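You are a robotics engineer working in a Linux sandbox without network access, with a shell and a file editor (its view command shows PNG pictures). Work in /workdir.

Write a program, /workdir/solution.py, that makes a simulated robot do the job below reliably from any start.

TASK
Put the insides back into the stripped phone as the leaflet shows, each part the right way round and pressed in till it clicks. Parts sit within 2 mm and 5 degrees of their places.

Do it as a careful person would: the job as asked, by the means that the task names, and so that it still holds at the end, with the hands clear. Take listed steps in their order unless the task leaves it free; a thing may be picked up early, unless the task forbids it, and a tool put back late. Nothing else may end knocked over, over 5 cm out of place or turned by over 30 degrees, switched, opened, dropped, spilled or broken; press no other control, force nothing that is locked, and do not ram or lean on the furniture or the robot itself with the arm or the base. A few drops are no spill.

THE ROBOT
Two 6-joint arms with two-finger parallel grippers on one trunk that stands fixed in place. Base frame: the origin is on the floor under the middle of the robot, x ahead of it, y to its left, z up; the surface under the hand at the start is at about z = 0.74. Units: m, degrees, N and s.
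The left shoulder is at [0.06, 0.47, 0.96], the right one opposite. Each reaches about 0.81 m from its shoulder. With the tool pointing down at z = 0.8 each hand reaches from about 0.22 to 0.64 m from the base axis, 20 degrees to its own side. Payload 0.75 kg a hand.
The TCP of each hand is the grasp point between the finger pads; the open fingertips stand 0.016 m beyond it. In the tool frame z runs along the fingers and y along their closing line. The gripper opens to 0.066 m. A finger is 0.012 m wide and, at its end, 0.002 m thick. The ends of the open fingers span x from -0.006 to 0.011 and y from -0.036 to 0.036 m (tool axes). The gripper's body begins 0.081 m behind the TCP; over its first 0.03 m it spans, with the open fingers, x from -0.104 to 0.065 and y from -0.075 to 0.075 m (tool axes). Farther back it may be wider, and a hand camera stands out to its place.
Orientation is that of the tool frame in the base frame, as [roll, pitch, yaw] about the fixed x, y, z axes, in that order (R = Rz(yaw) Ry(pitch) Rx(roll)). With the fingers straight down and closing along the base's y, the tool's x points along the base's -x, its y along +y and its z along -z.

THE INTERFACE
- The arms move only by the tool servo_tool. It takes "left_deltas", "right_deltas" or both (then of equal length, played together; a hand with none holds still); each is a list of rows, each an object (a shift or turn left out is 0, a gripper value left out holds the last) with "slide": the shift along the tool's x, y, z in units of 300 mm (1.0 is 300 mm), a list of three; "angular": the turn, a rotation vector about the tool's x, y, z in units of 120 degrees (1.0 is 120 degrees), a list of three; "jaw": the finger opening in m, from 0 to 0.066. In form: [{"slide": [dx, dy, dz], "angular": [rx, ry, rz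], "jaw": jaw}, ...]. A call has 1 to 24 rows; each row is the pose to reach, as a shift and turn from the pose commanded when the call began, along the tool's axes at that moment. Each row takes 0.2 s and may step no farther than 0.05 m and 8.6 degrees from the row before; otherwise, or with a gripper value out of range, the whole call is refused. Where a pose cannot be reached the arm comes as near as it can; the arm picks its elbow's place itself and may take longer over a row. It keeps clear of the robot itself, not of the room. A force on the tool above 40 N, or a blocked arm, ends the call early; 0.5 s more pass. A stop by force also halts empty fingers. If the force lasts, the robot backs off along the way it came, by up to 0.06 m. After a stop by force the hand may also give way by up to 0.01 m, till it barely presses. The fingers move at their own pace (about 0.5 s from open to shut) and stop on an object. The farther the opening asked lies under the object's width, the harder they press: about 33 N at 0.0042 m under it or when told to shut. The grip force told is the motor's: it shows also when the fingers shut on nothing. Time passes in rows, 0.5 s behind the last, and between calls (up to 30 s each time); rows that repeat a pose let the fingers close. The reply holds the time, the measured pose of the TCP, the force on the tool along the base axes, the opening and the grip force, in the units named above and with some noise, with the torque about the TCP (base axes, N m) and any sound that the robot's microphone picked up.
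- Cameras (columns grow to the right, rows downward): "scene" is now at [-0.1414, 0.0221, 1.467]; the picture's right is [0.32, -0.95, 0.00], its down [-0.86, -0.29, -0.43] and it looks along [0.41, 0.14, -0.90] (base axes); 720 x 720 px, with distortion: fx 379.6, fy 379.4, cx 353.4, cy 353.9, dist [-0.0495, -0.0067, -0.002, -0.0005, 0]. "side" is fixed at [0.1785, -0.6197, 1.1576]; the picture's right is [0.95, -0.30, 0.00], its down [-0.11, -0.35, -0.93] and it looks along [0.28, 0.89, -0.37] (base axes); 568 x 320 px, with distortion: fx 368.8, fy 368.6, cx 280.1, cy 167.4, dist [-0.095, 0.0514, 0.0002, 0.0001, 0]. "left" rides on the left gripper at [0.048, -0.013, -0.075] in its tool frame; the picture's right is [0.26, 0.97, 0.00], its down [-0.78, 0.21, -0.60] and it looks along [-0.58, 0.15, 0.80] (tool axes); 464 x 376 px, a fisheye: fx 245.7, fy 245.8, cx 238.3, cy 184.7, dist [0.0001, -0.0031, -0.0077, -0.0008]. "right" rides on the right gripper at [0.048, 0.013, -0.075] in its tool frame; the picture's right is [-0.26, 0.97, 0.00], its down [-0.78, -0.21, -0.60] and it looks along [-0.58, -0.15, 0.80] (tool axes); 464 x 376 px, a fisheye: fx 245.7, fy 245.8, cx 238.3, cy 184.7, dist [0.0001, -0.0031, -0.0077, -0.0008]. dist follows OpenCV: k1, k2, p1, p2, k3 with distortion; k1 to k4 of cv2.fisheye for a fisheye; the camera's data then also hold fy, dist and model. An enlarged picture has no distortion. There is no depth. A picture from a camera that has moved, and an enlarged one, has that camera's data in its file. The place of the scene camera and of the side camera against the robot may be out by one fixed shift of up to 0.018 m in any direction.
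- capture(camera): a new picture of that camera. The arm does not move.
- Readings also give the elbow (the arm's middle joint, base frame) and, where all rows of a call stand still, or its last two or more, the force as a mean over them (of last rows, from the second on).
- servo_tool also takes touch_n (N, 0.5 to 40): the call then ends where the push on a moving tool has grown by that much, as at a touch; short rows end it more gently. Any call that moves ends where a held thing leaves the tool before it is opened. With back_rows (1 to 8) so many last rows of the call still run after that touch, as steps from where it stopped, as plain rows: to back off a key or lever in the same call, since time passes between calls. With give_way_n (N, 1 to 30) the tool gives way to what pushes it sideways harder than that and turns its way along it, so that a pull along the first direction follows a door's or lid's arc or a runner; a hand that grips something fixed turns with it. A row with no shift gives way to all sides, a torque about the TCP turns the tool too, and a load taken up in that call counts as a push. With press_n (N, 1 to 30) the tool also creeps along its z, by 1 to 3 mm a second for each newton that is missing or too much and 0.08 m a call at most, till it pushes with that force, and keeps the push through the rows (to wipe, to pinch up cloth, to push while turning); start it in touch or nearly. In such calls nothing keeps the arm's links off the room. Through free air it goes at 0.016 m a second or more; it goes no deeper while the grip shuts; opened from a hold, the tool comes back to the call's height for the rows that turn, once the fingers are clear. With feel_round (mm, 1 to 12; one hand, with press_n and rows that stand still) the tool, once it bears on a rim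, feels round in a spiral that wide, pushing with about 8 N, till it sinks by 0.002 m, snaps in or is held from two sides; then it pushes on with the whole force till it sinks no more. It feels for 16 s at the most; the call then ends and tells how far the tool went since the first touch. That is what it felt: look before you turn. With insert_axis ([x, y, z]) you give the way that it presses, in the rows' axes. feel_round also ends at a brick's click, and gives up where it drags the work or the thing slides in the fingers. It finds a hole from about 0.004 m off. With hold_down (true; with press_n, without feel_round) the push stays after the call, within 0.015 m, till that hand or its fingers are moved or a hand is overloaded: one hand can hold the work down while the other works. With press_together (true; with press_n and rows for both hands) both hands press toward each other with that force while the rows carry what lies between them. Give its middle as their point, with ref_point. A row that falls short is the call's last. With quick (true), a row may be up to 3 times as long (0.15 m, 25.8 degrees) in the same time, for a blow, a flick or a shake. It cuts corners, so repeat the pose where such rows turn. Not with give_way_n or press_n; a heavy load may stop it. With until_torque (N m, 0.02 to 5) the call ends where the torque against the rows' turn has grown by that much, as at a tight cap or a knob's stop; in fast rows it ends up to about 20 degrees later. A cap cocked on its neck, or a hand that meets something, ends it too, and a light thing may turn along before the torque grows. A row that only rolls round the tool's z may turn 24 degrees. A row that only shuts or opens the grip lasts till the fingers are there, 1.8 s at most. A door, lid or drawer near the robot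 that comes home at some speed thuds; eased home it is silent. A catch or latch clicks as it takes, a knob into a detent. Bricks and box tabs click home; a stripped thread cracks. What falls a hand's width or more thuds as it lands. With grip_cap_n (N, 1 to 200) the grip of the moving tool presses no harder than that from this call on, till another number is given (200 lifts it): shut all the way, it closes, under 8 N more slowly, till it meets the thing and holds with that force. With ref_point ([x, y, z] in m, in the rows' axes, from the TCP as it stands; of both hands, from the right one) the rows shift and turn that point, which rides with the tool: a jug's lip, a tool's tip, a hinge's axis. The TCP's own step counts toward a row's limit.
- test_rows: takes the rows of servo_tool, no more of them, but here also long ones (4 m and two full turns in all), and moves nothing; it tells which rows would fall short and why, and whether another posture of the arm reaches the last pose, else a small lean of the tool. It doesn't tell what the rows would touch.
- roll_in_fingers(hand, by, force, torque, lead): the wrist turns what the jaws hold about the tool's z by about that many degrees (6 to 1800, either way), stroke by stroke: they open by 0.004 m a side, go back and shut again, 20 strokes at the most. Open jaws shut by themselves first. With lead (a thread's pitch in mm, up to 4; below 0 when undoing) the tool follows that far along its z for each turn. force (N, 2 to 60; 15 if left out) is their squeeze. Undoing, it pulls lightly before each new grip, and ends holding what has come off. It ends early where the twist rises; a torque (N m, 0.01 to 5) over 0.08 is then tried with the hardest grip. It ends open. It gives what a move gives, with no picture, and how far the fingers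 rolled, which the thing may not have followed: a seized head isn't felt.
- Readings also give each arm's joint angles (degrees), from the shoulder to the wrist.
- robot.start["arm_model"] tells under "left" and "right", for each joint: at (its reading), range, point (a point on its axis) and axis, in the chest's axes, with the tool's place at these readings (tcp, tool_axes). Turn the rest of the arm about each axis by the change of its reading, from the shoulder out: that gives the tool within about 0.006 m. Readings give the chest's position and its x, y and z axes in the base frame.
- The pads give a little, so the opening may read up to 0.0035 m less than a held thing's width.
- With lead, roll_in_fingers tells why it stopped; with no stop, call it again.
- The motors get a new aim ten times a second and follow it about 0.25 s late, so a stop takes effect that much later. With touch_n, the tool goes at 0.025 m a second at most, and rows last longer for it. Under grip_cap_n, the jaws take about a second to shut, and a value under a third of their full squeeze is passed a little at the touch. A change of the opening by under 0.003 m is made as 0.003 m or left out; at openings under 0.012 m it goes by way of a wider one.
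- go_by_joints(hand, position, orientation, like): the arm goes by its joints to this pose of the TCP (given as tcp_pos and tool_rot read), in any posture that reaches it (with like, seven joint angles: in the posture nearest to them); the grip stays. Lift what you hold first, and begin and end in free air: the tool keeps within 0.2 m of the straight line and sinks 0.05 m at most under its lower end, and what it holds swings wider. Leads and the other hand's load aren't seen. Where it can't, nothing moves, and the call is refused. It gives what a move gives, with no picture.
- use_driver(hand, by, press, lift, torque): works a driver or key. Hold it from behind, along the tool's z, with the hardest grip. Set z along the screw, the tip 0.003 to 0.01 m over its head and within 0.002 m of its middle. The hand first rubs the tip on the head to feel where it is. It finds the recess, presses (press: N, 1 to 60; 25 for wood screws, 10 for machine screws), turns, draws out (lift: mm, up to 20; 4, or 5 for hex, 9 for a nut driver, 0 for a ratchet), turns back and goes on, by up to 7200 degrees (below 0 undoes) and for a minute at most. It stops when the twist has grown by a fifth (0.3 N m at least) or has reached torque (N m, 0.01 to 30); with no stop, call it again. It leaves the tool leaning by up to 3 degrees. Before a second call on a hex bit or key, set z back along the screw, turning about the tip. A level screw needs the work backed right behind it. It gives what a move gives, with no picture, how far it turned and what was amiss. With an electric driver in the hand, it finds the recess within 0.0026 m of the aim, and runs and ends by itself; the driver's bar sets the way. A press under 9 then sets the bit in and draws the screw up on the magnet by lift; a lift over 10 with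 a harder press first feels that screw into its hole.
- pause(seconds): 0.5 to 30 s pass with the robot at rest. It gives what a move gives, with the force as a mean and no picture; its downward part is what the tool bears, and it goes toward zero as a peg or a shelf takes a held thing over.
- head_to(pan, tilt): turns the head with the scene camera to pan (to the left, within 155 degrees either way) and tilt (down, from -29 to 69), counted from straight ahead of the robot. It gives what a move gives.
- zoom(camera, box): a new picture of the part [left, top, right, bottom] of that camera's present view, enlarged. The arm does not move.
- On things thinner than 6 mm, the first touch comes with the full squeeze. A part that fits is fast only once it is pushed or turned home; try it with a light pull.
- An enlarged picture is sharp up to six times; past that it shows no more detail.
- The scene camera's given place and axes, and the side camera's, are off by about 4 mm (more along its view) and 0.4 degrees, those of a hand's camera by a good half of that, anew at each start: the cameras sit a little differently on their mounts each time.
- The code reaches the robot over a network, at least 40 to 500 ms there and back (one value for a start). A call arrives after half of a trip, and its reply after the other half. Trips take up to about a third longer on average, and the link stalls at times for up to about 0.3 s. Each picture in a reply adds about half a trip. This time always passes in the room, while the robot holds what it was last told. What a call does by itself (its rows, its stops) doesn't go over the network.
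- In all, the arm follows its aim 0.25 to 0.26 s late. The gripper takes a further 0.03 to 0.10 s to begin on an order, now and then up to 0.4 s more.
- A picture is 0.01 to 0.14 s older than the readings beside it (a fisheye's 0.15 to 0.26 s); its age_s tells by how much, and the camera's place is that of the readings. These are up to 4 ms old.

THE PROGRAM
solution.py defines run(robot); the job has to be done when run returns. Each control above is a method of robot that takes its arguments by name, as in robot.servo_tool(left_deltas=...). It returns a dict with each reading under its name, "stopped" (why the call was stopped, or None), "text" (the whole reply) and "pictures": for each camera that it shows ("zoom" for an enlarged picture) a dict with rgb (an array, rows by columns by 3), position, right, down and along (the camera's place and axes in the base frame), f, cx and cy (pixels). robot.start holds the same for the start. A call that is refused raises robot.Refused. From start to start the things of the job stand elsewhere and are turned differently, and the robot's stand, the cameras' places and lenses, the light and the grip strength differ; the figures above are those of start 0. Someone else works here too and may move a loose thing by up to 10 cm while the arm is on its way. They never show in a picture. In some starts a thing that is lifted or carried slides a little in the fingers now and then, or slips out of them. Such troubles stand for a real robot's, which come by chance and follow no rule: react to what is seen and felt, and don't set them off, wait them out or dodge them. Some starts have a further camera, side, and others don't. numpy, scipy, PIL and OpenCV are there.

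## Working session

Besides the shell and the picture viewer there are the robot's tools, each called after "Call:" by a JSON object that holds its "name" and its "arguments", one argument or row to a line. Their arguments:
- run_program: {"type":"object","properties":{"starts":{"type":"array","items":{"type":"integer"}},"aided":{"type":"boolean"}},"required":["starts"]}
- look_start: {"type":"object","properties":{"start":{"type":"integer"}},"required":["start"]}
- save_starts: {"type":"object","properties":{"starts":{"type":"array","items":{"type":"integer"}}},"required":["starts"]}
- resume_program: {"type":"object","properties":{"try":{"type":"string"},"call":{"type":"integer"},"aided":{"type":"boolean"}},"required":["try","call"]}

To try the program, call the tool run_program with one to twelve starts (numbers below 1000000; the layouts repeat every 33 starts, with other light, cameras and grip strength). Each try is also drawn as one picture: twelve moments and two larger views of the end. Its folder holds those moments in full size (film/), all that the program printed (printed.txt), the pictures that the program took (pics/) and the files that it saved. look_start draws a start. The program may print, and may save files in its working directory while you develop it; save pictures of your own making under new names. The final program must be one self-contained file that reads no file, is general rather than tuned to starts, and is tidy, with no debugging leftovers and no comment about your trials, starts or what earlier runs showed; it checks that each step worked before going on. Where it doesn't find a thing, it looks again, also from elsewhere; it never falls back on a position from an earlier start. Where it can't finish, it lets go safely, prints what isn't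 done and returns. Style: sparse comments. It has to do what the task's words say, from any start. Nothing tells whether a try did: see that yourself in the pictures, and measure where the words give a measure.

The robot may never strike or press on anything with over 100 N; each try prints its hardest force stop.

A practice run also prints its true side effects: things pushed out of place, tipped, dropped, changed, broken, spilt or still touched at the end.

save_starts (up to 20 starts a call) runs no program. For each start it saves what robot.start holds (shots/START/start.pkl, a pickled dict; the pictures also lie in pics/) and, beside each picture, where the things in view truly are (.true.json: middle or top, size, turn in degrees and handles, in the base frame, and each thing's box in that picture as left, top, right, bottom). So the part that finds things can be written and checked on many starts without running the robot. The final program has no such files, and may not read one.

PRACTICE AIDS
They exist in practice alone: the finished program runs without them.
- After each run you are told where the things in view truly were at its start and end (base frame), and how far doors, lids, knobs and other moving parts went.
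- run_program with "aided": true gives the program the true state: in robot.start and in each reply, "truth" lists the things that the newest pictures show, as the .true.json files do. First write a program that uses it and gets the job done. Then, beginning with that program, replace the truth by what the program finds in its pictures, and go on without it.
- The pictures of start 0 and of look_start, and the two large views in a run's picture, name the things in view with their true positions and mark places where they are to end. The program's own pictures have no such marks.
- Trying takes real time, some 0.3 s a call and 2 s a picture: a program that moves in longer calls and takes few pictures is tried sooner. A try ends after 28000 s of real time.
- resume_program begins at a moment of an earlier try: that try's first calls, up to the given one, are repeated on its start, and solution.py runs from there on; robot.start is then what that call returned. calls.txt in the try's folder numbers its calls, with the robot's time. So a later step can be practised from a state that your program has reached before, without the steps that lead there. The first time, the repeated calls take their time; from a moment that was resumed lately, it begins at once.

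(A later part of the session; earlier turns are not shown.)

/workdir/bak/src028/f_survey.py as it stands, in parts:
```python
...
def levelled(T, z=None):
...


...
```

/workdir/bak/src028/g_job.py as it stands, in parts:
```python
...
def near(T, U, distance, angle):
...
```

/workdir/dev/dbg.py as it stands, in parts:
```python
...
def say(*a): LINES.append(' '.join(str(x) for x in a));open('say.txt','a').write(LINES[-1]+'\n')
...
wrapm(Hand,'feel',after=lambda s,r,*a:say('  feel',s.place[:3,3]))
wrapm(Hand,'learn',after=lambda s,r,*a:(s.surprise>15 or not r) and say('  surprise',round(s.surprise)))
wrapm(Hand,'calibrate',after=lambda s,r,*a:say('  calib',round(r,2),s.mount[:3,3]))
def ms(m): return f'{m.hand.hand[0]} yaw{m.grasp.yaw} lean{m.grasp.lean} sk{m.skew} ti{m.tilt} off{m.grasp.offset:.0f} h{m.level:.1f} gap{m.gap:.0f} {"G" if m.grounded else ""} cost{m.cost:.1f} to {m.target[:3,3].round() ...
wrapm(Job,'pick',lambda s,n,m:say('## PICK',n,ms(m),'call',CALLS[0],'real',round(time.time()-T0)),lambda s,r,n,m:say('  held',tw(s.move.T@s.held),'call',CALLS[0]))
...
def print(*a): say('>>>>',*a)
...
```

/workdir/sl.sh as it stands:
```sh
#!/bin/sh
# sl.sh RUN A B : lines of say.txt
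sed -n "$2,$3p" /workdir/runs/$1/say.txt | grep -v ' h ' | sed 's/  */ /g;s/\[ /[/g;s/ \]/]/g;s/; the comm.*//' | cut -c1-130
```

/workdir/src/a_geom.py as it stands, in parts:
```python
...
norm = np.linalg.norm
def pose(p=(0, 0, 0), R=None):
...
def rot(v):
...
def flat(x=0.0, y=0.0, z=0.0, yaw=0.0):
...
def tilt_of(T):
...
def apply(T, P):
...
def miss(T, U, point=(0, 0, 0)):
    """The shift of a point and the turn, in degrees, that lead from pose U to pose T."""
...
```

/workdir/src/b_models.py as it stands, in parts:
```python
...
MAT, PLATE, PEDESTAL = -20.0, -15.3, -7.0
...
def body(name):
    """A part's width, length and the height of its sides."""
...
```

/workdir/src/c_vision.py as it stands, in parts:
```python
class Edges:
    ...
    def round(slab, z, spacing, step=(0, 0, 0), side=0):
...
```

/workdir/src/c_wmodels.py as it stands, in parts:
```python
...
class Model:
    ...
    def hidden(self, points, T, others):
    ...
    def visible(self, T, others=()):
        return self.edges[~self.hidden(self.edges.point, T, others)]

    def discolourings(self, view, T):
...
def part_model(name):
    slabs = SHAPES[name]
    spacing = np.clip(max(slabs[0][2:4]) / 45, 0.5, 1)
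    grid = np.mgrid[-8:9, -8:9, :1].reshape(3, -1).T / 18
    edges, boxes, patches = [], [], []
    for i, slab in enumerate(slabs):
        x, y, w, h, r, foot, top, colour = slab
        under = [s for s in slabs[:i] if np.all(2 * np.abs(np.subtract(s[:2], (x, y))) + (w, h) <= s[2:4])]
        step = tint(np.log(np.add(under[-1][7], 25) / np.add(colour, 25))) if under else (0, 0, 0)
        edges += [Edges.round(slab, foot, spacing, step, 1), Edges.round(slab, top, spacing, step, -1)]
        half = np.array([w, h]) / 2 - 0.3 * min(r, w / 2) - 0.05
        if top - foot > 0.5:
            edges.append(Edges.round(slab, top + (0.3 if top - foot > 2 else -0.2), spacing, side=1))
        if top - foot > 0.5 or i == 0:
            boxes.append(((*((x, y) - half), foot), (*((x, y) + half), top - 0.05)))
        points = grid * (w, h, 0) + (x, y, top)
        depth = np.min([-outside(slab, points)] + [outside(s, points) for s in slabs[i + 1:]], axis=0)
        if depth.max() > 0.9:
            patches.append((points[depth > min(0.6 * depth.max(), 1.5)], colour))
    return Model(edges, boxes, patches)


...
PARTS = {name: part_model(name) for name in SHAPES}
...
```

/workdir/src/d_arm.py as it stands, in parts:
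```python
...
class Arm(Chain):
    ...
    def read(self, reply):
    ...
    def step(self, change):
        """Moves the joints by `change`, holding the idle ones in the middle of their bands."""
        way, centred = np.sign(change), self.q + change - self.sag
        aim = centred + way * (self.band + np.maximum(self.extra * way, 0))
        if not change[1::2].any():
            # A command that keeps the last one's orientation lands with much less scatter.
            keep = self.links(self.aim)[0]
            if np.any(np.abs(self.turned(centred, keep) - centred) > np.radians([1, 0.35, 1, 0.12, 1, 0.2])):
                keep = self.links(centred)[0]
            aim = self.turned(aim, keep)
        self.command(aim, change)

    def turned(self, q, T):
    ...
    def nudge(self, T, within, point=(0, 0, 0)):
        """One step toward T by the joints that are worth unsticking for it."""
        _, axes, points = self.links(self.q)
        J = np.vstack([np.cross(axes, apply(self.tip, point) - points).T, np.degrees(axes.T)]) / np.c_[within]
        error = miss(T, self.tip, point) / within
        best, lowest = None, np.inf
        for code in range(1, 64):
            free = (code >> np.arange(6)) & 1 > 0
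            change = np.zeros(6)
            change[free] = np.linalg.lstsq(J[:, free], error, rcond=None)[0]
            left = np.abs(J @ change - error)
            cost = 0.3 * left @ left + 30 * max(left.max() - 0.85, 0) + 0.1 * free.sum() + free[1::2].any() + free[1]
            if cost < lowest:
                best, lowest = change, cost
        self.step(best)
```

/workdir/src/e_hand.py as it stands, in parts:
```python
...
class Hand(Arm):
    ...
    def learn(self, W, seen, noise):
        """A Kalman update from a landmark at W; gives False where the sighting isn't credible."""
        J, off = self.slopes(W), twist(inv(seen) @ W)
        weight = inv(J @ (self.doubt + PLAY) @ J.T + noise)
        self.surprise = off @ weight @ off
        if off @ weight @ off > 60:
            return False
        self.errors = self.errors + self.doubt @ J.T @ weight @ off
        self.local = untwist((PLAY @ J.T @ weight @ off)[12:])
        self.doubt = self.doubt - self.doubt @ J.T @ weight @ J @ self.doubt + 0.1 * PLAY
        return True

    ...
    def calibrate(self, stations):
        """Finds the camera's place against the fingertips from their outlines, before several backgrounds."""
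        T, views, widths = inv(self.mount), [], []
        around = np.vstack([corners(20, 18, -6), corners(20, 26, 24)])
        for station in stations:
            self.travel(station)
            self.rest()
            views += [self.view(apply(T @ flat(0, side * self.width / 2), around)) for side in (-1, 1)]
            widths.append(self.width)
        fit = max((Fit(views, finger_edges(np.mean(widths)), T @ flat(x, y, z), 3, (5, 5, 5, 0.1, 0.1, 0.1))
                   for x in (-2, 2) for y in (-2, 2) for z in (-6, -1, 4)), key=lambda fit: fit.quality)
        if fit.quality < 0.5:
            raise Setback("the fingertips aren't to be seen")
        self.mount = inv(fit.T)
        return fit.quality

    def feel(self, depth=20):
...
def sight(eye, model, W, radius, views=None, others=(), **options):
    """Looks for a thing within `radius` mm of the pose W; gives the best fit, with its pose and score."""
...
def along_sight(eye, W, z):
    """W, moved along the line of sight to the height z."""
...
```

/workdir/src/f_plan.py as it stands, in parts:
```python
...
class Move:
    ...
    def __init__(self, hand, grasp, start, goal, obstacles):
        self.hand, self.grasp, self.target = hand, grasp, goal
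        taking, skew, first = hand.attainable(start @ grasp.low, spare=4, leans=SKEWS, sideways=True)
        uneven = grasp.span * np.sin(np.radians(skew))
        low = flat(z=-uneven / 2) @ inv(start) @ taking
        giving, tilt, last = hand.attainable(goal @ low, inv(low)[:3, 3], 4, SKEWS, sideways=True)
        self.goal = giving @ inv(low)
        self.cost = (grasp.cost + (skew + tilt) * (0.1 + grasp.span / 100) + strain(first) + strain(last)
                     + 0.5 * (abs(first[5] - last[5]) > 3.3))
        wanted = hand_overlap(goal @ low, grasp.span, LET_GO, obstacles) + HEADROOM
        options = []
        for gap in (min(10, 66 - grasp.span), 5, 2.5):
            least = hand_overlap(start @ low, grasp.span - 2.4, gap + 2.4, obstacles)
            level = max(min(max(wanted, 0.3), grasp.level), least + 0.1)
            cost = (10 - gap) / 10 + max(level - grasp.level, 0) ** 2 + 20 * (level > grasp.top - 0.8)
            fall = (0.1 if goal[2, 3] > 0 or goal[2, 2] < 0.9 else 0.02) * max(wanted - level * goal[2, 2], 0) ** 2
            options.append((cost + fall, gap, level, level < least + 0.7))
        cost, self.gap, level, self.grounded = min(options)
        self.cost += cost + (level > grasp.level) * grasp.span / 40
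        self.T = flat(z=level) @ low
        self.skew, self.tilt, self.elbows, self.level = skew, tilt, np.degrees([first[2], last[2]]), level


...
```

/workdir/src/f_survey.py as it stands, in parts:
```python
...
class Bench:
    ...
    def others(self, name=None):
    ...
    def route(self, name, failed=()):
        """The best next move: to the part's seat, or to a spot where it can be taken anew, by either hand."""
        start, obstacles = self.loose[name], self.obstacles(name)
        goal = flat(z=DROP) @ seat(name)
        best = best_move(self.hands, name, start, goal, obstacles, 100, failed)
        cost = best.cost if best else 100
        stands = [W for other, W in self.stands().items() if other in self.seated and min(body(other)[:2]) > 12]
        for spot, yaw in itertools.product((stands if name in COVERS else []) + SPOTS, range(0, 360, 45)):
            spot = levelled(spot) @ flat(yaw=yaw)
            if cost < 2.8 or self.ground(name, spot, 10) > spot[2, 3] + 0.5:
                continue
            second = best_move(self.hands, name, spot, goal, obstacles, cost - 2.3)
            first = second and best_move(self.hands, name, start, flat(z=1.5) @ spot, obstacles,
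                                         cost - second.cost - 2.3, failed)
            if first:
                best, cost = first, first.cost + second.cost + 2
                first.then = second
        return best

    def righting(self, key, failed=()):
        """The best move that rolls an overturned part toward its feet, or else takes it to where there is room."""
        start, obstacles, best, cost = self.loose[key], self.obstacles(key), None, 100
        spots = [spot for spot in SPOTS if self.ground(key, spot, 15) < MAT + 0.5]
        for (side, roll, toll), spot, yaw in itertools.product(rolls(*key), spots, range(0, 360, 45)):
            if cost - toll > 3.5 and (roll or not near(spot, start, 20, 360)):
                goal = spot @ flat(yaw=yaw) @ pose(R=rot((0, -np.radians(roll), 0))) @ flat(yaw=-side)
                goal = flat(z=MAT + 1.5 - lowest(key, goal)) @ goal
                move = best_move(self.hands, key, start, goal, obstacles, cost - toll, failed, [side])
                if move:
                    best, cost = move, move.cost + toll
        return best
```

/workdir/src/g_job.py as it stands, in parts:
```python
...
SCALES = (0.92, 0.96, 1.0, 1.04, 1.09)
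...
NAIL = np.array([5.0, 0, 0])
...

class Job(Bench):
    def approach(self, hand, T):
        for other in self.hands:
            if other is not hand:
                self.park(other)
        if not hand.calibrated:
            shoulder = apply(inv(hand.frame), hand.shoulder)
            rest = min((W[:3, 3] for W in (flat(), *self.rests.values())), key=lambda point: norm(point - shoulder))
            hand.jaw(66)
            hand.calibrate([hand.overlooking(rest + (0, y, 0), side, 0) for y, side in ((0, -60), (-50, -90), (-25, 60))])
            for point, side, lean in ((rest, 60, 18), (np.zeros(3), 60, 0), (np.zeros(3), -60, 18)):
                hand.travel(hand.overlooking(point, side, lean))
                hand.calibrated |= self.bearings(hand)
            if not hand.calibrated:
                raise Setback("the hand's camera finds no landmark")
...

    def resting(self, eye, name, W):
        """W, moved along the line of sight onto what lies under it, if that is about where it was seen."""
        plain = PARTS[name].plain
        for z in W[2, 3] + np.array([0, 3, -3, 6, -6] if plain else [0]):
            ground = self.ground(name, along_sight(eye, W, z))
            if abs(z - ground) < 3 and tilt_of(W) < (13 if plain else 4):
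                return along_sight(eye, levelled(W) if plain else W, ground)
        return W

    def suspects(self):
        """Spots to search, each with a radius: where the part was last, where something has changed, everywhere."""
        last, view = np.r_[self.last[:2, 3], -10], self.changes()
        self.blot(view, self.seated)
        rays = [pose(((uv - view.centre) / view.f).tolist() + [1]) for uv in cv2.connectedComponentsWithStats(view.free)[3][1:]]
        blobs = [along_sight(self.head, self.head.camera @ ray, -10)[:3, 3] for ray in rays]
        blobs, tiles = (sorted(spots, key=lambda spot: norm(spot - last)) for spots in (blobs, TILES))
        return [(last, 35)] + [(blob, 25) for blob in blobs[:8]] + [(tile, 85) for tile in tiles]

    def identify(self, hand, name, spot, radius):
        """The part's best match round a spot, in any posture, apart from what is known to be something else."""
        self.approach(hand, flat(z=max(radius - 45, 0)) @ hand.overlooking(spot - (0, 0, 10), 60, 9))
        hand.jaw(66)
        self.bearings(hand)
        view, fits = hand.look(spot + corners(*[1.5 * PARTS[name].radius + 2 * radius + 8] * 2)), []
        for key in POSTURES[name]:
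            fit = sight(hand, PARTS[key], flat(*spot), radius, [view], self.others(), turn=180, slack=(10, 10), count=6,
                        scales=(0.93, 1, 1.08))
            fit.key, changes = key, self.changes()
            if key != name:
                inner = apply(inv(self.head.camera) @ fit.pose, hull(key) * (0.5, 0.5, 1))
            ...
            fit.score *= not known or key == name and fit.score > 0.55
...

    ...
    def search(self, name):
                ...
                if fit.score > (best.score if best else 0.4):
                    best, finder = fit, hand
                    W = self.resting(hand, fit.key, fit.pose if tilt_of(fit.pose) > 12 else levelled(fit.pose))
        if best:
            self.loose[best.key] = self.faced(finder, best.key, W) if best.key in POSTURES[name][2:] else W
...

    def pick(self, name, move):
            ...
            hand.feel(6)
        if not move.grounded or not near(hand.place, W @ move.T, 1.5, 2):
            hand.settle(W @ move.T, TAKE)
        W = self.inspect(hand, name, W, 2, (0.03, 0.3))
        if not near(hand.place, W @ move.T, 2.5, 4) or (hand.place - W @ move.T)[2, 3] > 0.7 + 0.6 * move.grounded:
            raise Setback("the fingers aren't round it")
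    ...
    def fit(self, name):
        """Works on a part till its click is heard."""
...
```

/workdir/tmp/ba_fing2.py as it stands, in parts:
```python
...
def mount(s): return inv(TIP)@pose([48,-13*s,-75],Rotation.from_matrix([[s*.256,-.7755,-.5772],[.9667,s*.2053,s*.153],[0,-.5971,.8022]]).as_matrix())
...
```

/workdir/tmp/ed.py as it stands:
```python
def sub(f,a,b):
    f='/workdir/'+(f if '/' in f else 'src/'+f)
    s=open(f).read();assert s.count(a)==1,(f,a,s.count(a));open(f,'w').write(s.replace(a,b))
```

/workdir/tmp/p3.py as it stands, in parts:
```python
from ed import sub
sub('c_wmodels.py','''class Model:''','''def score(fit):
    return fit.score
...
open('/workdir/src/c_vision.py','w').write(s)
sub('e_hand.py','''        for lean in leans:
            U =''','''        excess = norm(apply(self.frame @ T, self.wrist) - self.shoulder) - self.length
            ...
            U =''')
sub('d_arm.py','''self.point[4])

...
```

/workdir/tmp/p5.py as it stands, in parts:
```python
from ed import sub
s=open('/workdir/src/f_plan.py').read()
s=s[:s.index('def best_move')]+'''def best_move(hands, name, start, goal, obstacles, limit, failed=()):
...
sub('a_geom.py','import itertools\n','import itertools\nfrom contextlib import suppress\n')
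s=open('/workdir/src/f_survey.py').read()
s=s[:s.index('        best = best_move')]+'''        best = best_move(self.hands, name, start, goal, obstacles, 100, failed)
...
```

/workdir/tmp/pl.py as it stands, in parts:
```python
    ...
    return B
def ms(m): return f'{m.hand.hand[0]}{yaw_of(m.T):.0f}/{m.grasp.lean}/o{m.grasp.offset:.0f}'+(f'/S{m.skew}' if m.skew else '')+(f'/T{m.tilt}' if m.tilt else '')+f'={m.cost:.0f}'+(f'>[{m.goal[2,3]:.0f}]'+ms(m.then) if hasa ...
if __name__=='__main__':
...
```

```bash
cd /workdir/tmp && python3 - <<'E'
from ed import sub
sub('d_arm.py','''            aim = self.turned(aim, keep)
''','''            kept = self.turned(aim, keep)
            aim = kept if np.abs(kept - aim).max() < 0.026 else aim
''')
sub('d_arm.py','''            cost = 0.3 * left @ left + 30 * max(left.max() - 0.85, 0) + 0.1 * free.sum() + free[1::2].any() + free[1]
''','''            cost = (0.3 * left @ left + 30 * max(left.max() - 0.85, 0) + 30 * change @ change
                    + 0.1 * free.sum() + free[1::2].any() + free[1])
''')
sub('c_wmodels.py','''        return self.edges[~self.hidden(self.edges.point, T, others)]
''','''        alone, among = (~self.hidden(self.edges.point, T, things) for things in ((), others))
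        return self.edges[among if among.sum() > 0.45 * alone.sum() else alone]
''')
sub('c_wmodels.py','if depth.max() > 0.9:','if depth.max() > 0.9 or len(slabs) == 1:')
s=open('../src/g_job.py').read()
a=s.index('    def resting(self');b=s.index('    def suspects(self')
s=s[:a]+'''    def resting(self, eye, name, W, doubt=0):
        """W, moved along the line of sight onto what lies under it, if that is about as far as it seemed."""
        plain = PARTS[name].plain
        for off in sorted(range(-doubt - 6 * plain, doubt + 6 * plain + 1, 3), key=abs):
            z = W[2, 3] + off
            ground = self.ground(name, along_sight(eye, W, z))
            if abs(z - ground) < 3 and tilt_of(W) < (20 if plain else 4 + doubt):
                return along_sight(eye, levelled(W) if plain or doubt else W, ground)
        return along_sight(eye, W, max(W[2, 3], MAT))

'''+s[b:]
open('../src/g_job.py','w').write(s)
sub('g_job.py','''radius, [view], self.others(), turn=180, slack=(10, 10), count=6,
                        scales=(0.93, 1, 1.08))''','''radius, [view], turn=180, slack=(10, 10), count=6, scales=SCALES[::2])''')
sub('g_job.py','''                    best, finder = fit, hand
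                    W = self.resting(hand, fit.key, fit.pose if tilt_of(fit.pose) > 12 else levelled(fit.pose))
''','''                    closer = sight(hand, PARTS[fit.key], fit.pose, 3, slack=(10, 10))
                    best, finder, W = fit, hand, self.resting(hand, fit.key, closer.pose, 9)
''')
sub('f_survey.py','''                goal = spot @ flat(yaw=yaw) @ pose(R=rot((0, -np.radians(roll), 0))) @ flat(yaw=-side)
''','''                topple = (roll > 90) * body(key)[side // 90 % 2] / 2
                goal = spot @ flat(yaw=yaw) @ pose((topple, 0, 0), rot((0, -np.radians(roll), 0))) @ flat(yaw=-side)
''')
E
cd ..; ./sl.sh 052_start93 436 500 | grep -v 'phone\|short' | cut -c1-100 | head -48; ./sl.sh 052_start70 339 346 | cut -c1-100;  ./sl.sh 052_start82 230 238 | cut -c1-100
```

```text
 v261 r batter r2 s0.65 [-1.17 0.69 0.05 1.01 -0.23 -0.55]
 v262 r batter r2 s0.65 [0.02 -0.04 0.04 0.1 -0.03 -0.]
 == released [0.47 -0.16 -1.5 0. 0. -0.85] call 1631
## PICK battery l yaw180 lean40 sk0 ti0 off26 h0.7 gap8 G cost4.7 to [10. 0. 6.] call 1631 real 1213
 v265 l batter r12 s0.69 [0.67 0.21 1.48 -0.21 0.77 0.17]
 v266 l batter r4 s0.66 [0.5 -0.8 -0.93 0.08 -0.57 0.06]
 v267 l batter r2 s0.65 [-0.05 0.02 0.04 -0.2 -0.52 -0.02]
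>>>> battery: it has to be taken another way
## PICK battery l yaw180 lean40 sk0 ti2 off13 h0.3 gap8 G cost5.8 to [10. 0. 6.] call 1661 real 1232
 v270 l batter r12 s0.60 [-0.51 0.04 0.3 0.06 0.41 -0.01]
 v271 l batter r4 s0.60 [-0.04 0.02 0.2 0.08 0.06 0.04]
 v272 l batter r2 s0.58 [-0.05 -0.15 0.02 0.06 -0.54 0.02]
 feel [41.97 -150.65 -15.07]
 v273 l batter r2 s0.53 [0.24 0.05 0.03 -0.27 -0.35 -0.27]
 v274 l batter r6 s0.54 [0.07 -0.01 0.77 0.03 0.64 -0.12]
>>>> battery: the fingers aren't round it
## PICK battery l yaw180 lean40 sk0 ti2 off13 h0.5 gap8 G cost6.8 to [10. 0. 6.] call 1693 real 1252
 v277 l batter r12 s0.60 [-0.05 -0.07 0.24 0.08 0.69 0.2]
 v278 l batter r4 s0.52 [-0.02 -0.06 0.21 0.1 0.17 -0.02]
 v279 l batter r6 s0.53 [-0.04 -0.06 0.24 0.17 0.22 -0.02]
 v280 l batter r2 s0.59 [-0.06 -0.15 0.02 0.11 -0.51 0.03]
 feel [41.72 -149.66 -15.04]
 v281 l batter r2 s0.53 [-0.09 -0.02 0.04 0.04 -0.31 0.05]
 v282 l batter r6 s0.54 [-0.27 0.25 0.79 0.02 0.57 -0.07]
>>>> battery: the fingers aren't round it
## PICK battery l yaw0 lean0 sk0 ti0 off0 h0.3 gap8 G cost0.5 to [0. -150. -18.] call 1720 real 1271
 v284 l batter r12 s0.75 [-0.95 0.85 0.44 0.03 0.53 0.01]
 v285 l batter r4 s0.72 [0.32 -0.22 -0.62 0.06 0.03 0.]
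 v286 l batter r2 s0.74 [0.03 0.03 -0.02 -0.09 0.08 -0.02]
 feel [51.78 -150.14 -19.52]
 v287 l batter r2 s0.72 [-0.32 0.16 0.02 0.18 -0.18 0.1]
 grip 57.3 12.4
 held [-1.24 -0.3 -0.19 0.09 -0.34 -0.31] call 1751
 v289 l batter r2 s0.72 [0.27 0.3 0.01 0.06 -0.09 0.21]
 v290 l batter r2 s0.73 [-0.02 0.02 0.02 0.05 -0.06 -0.02]
 == released [-0.57 -0.51 -1.5 0. 0. 0.07] call 1771
## PICK battery l yaw0 lean10 sk0 ti0 off0 h0.3 gap8 G cost0.2 to [0. -150. -18.] call 1771 real 130
 v292 l batter r12 s0.73 [0.16 -0.19 0.86 -0.17 0.25 0.]
 v293 l batter r4 s0.72 [-0.29 -0.04 -0.32 -0.24 -0.05 -0.01]
 v294 l batter r2 s0.72 [-0.1 0.02 0.04 0.07 -0.62 -0.09]
 feel [-0.92 -149.86 -17.96]
 settle 48 [-0.39 0.3 -0.65 0.07 0.13 -0.62]
 v295 l batter r2 s0.70 [0.05 0.13 0.03 -0.01 -0.18 -0.03]
 grip 57.3 12.1
 held [-0.35 0.42 -0.61 0.05 -0.04 -0.66] call 1854
 v297 l batter r2 s0.67 [-0.37 -0.52 0.02 0.11 -0.11 0.35]
 v298 l batter r2 s0.67 [-0.01 0.02 0.02 -0.01 0.14 0.01]
 == released [0.14 -0.34 -1.5 0. 0. 0.26] call 1871
 v240 l phone r7 s0.75 [1.33 0.26 -0.11 0.02 0.07 0.2]
 v241 l batter r12 s0.70 [-0.37 0.2 0.37 -0.08 0.15 0.15]
 v242 l batter r4 s0.77 [-0.3 -1.17 -0.02 0.16 -0.1 -0.07]
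 v243 l batter r2 s0.78 [0.04 -0. 0.05 -0.18 0.26 -0.04]
 feel [51.12 -150.94 -18.36]
 v244 l batter r2 s0.78 [0.26 -0.07 0.01 0.2 -0.16 0.02]
>>>> battery: the fingers aren't round it
## PICK battery l yaw0 lean0 sk0 ti0 off0 h0.3 gap8 G cost1.0 to [10. 0. 6.] call 1392 real 1029
 v154 l short r15 s0.91 [-0.1 0.36 -0.48 0.27 -0.01 -0.09]
 v155 l vibrat r12 s0.79 [-2.01 -0.04 0.39 -0.08 0.01 -0.21]
 settle 31 [-0.72 -0.18 0.61 -0.33 0.26 0.16]
 v156 l vibrat r4 s0.84 [-0.49 0.21 -0.44 0.01 -0.1 -0.42]
 v157 l vibrat r2 s0.85 [-0.06 0.02 0. 0.04 -0.19 0.35]
 settle 48 [-1.3 -1.04 -2.72 -0.22 0.6 0.02]
 v158 l vibrat r2 s0.87 [0.1 -0.02 0. 0.03 -0.19 0.09]
>>>> vibration motor: the fingers aren't round it
## PICK vibration motor l yaw180 lean10 sk0 ti0 off0 h0.8 gap10 cost1.0 to [53. 19. 6.] call 770 rea
```

```bash
cd /workdir/tmp; cat > fe.py <<'E'
import glob,re,sys,numpy as np,collections
R=collections.defaultdict(list)
for a in sys.argv[1:]:
 for f in glob.glob(f'../runs/{a}*/say.txt'):
  for l in open(f):
    m=re.search(r'PICK.* lean(\d+) sk(\d+).* h(-?[\d.]+) ',l)
    if m: lean,sk,h=int(m[1]),int(m[2]),float(m[3])
    m=re.search(r'feel \[(.*)\]',l)
    if m and h<1 and not sk:
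        z=float(m[1].split()[2])
        if z<-12: R[lean//10*10].append(round(z+20-h-5*float(np.sin(np.radians(lean))),1))
for k in sorted(R): print(k,*sorted(R[k]))
E
python3 fe.py 052 060; cd ..; grep -h 'settle' runs/052*/say.txt | sed 's/  */ /g' | sort -k2 -n | tail -8; grep -c 'settle' runs/052*/say.txt | cut -d: -f2 | xargs
```

```text
0 -0.7 -0.3 0.1 0.2 0.5
10 -0.1 0.5 0.5 0.8 0.9 1.2 1.7
20 0.1 0.6
30 0.1 0.2 0.3 0.4 0.9 1.1 1.3
40 0.5 1.2 1.4 1.9
 settle 48 [ 0.55 -1.15 -1.68 0.02 -0.42 -0.16]
 settle 48 [-0.16 -0.17 -0.43 0.32 0.23 0.08]
 settle 48 [-0.37 -0.35 -1.43 -0.21 -0.04 -0.19]
 settle 48 [-0.39 0.3 -0.65 0.07 0.13 -0.62]
 settle 48 [-0.44 -0.47 0.99 0.06 0.42 0.08]
 settle 48 [-0.45 -0.66 -1.77 -0.19 0.07 -0.12]
 settle 48 [-0.48 -0.12 0.44 -0.63 0.37 -0.02]
 settle 48 [-1.3 -1.04 -2.72 -0.22 0.6 0.02]
7 4 0 1 0 3 2 5 7 1
```

```bash
cd /workdir/tmp && python3 - <<'E'
from ed import sub
sub('g_job.py','''        if not move.grounded or not near(hand.place, W @ move.T, 1.5, 2):
''','''        if not move.grounded or not near(hand.place, W @ move.T, 1.5, 2) or (hand.place - W @ move.T)[2, 3] > 1:
''')
sub('g_job.py','(hand.place - W @ move.T)[2, 3] > 0.7 + 0.6 * move.grounded:','(hand.place - W @ move.T)[2, 3] > move.leeway:')
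sub('f_plan.py','''        self.skew, self.tilt, self.elbows, self.level = skew, tilt, np.degrees([first[2], last[2]]), level
''','''        self.leeway = np.clip(grasp.top - level - 1.5, 1.3, 2) if self.grounded else 0.7
''')
sub('f_survey.py','''                first.then = second
''','')
sub('e_hand.py','''        self.surprise = off @ weight @ off
''','')
sub('e_hand.py','''        return fit.quality
''','')
sub('dev/dbg.py',"(s.surprise>15 or not r) and say('  surprise',round(s.surprise)))","not r and say('  surprise'))")
sub('dev/dbg.py',"say('  calib',round(r,2),s.mount[:3,3])","say('  calib',s.mount[:3,3])")
sub('dev/dbg.py',"sk{m.skew} ti{m.tilt} off{m.grasp.offset:.0f} h{m.level:.1f}","sk{abs(np.degrees(np.arcsin(m.T[2,1]))):.0f} ti{norm(miss(m.goal,m.target)[3:]):.0f} off{m.grasp.offset:.0f} h{apply(m.T,NAIL)[2]:.1f}")
sub('/workdir/tmp/pl.py'[9:],"+(f'/S{m.skew}' if m.skew else '')+(f'/T{m.tilt}' if m.tilt else '')","+f'/T{tilt_of(m.goal):.0f}'")
sub('g_job.py','''class Job(Bench):
''','''class Job(Bench):
    def __init__(self, robot):
        super().__init__(robot)
        self.move, self.held = None, None  # the move under way, and the part's pose in the hand
        self.last = flat()  # where the part being worked on was last known to be

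''')
E
cd ..; sed -i 's/ \$(grep calib \$d\/say.txt | awk .{print \$2}. | xargs)//' sb.sh; cp -r src bak/src061; ./mk.sh dev/dbg.py dev/x5.py; sed -n '/def suspects/,/def put/p' src/g_job.py
```

```text
    def suspects(self):
        """Spots to search, each with a radius: where the part was last, where something has changed, everywhere."""
        last, view = np.r_[self.last[:2, 3], -10], self.changes()
        self.blot(view, self.seated)
        rays = [pose(((uv - view.centre) / view.f).tolist() + [1]) for uv in cv2.connectedComponentsWithStats(view.free)[3][1:]]
        blobs = [along_sight(self.head, self.head.camera @ ray, -10)[:3, 3] for ray in rays]
        blobs, tiles = (sorted(spots, key=lambda spot: norm(spot - last)) for spots in (blobs, TILES))
        return [(last, 35)] + [(blob, 25) for blob in blobs[:8]] + [(tile, 85) for tile in tiles]

    def identify(self, hand, name, spot, radius):
        """The part's best match round a spot, in any posture, apart from what is known to be something else."""
        self.approach(hand, flat(z=max(radius - 45, 0)) @ hand.overlooking(spot - (0, 0, 10), 60, 9))
        hand.jaw(66)
        self.bearings(hand)
        view, fits = hand.look(spot + corners(*[1.5 * PARTS[name].radius + 2 * radius + 8] * 2)), []
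        for key in POSTURES[name]:
            fit = sight(hand, PARTS[key], flat(*spot), radius, [view], turn=180, slack=(10, 10), count=6, scales=SCALES[::2])
            fit.key, changes = key, self.changes()
            if key != name:
                inner = apply(inv(self.head.camera) @ fit.pose, hull(key) * (0.5, 0.5, 1))
                fit.score *= fit.quality * (changes.shows(changes.pixels(inner)).mean() > 0.2)
            known = any(near(fit.pose, T, 6, 360) for T in {**self.loose, **self.seated}.values())
            fit.score *= not known or key == name and fit.score > 0.55
            if key == name and fit.score > 0.5:
                return fit
            fits.append(fit)
        return max(fits, key=score)

    def faced(self, hand, key, W):
        """The pose of a part that stands on edge, turned so that the part's top faces along x."""
        scores = []
        for yaw in (0, 180):
            face, best = W @ flat(yaw=yaw) @ pose((-body(key)[0] / 2, 0, height(key) / 2), rot((0, np.pi / 2, 0))), 0.4
            with suppress(Setback):
                self.approach(hand, levelled(W) @ flat(yaw=yaw + 180) @ flat(-70))
                self.bearings(hand)
                best = sight(hand, PARTS[key[0]], face, 6, turn=(0, 90, 180, 270), slack=(3, 5)).score
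            scores.append(best)
        return W @ flat(yaw=180 * np.argmax(scores))

    def search(self, name):
        self.survey()
        best = None
        for spot, radius in self.suspects():
            if name in self.loose or best and best.score > 0.5:
                break
            with suppress(Setback):
                hand = self.hands[int(spot[0] > 80)]
                fit = self.identify(hand, name, spot, radius)
                if fit.score > (best.score if best else 0.4):
                    closer = sight(hand, PARTS[fit.key], fit.pose, 3, slack=(10, 10))
                    best, finder, W = fit, hand, self.resting(hand, fit.key, closer.pose, 9)
        if best:
            self.loose[best.key] = self.faced(finder, best.key, W) if best.key in POSTURES[name][2:] else W
        return name in self.loose or best is not None

    def pick(self, name, move):
        hand, planned = move.hand, self.loose[name]
        self.approach(hand, planned @ move.T)
        hand.jaw(move.grasp.span + 10)
        self.bearings(hand)
        W = self.resting(hand, name, self.inspect(hand, name, planned, 12))
        if not near(W, planned, 12, 15):
            raise Setback("it has been moved")
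        hand.go(flat(z=14) @ W @ move.T)
        hand.settle(flat(z=9) @ W @ move.T, ROUGH)
        W = self.inspect(hand, name, self.resting(hand, name, self.inspect(hand, name, W, 4)), 2, (0.03, 0.3))
        cost, move = move.cost, Move(hand, move.grasp, W, move.target, self.obstacles(name))
        if move.cost > cost + 2:
            raise Setback("it has to be taken another way")
        if move.gap < 6:
            hand.jaw(move.grasp.span + move.gap)
        if move.grounded:
            tilt = min(15 / move.grasp.span, 0.8)
            hand.settle(flat(z=3) @ W @ move.T, (0.7, 0.7, 1, tilt, tilt, 1))
            hand.feel(6)
        if not move.grounded or not near(hand.place, W @ move.T, 1.5, 2) or (hand.place - W @ move.T)[2, 3] > 1:
            hand.settle(W @ move.T, TAKE)
        W = self.inspect(hand, name, W, 2, (0.03, 0.3))
        if not near(hand.place, W @ move.T, 2.5, 4) or (hand.place - W @ move.T)[2, 3] > move.leeway:
            raise Setback("the fingers aren't round it")
        held = inv(hand.place) @ W
        hand.jaw(0)
        if not hand.holding or not -3 < hand.width - move.grasp.span < 0.7:
            hand.jaw(move.grasp.span + move.gap)
            raise Setback("the grip missed")
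        self.move, self.held, hand.load = move, held, apply(held, corners(*body(name)[:2]))
        hand.rise()

    def put(self, name):
```

```bash
cd /workdir && ls && wc -l src/*.py solution.py && cat mk.sh
```

```text
__pycache__
bak
dev
mk.sh
pics
pk.sh
runs
sb.sh
shots
sl.sh
solution.py
src
start0
sy.sh
tmp
    77 src/a_geom.py
    77 src/b_models.py
   212 src/c_vision.py
   135 src/c_wmodels.py
   144 src/d_arm.py
   270 src/e_hand.py
    90 src/f_plan.py
   125 src/f_survey.py
   337 src/g_job.py
  1555 solution.py
  3022 total
#!/bin/sh
cd /workdir; for f in src/*.py "$@"; do cat $f; echo; echo; done > solution.py; python3 -m py_compile solution.py
```

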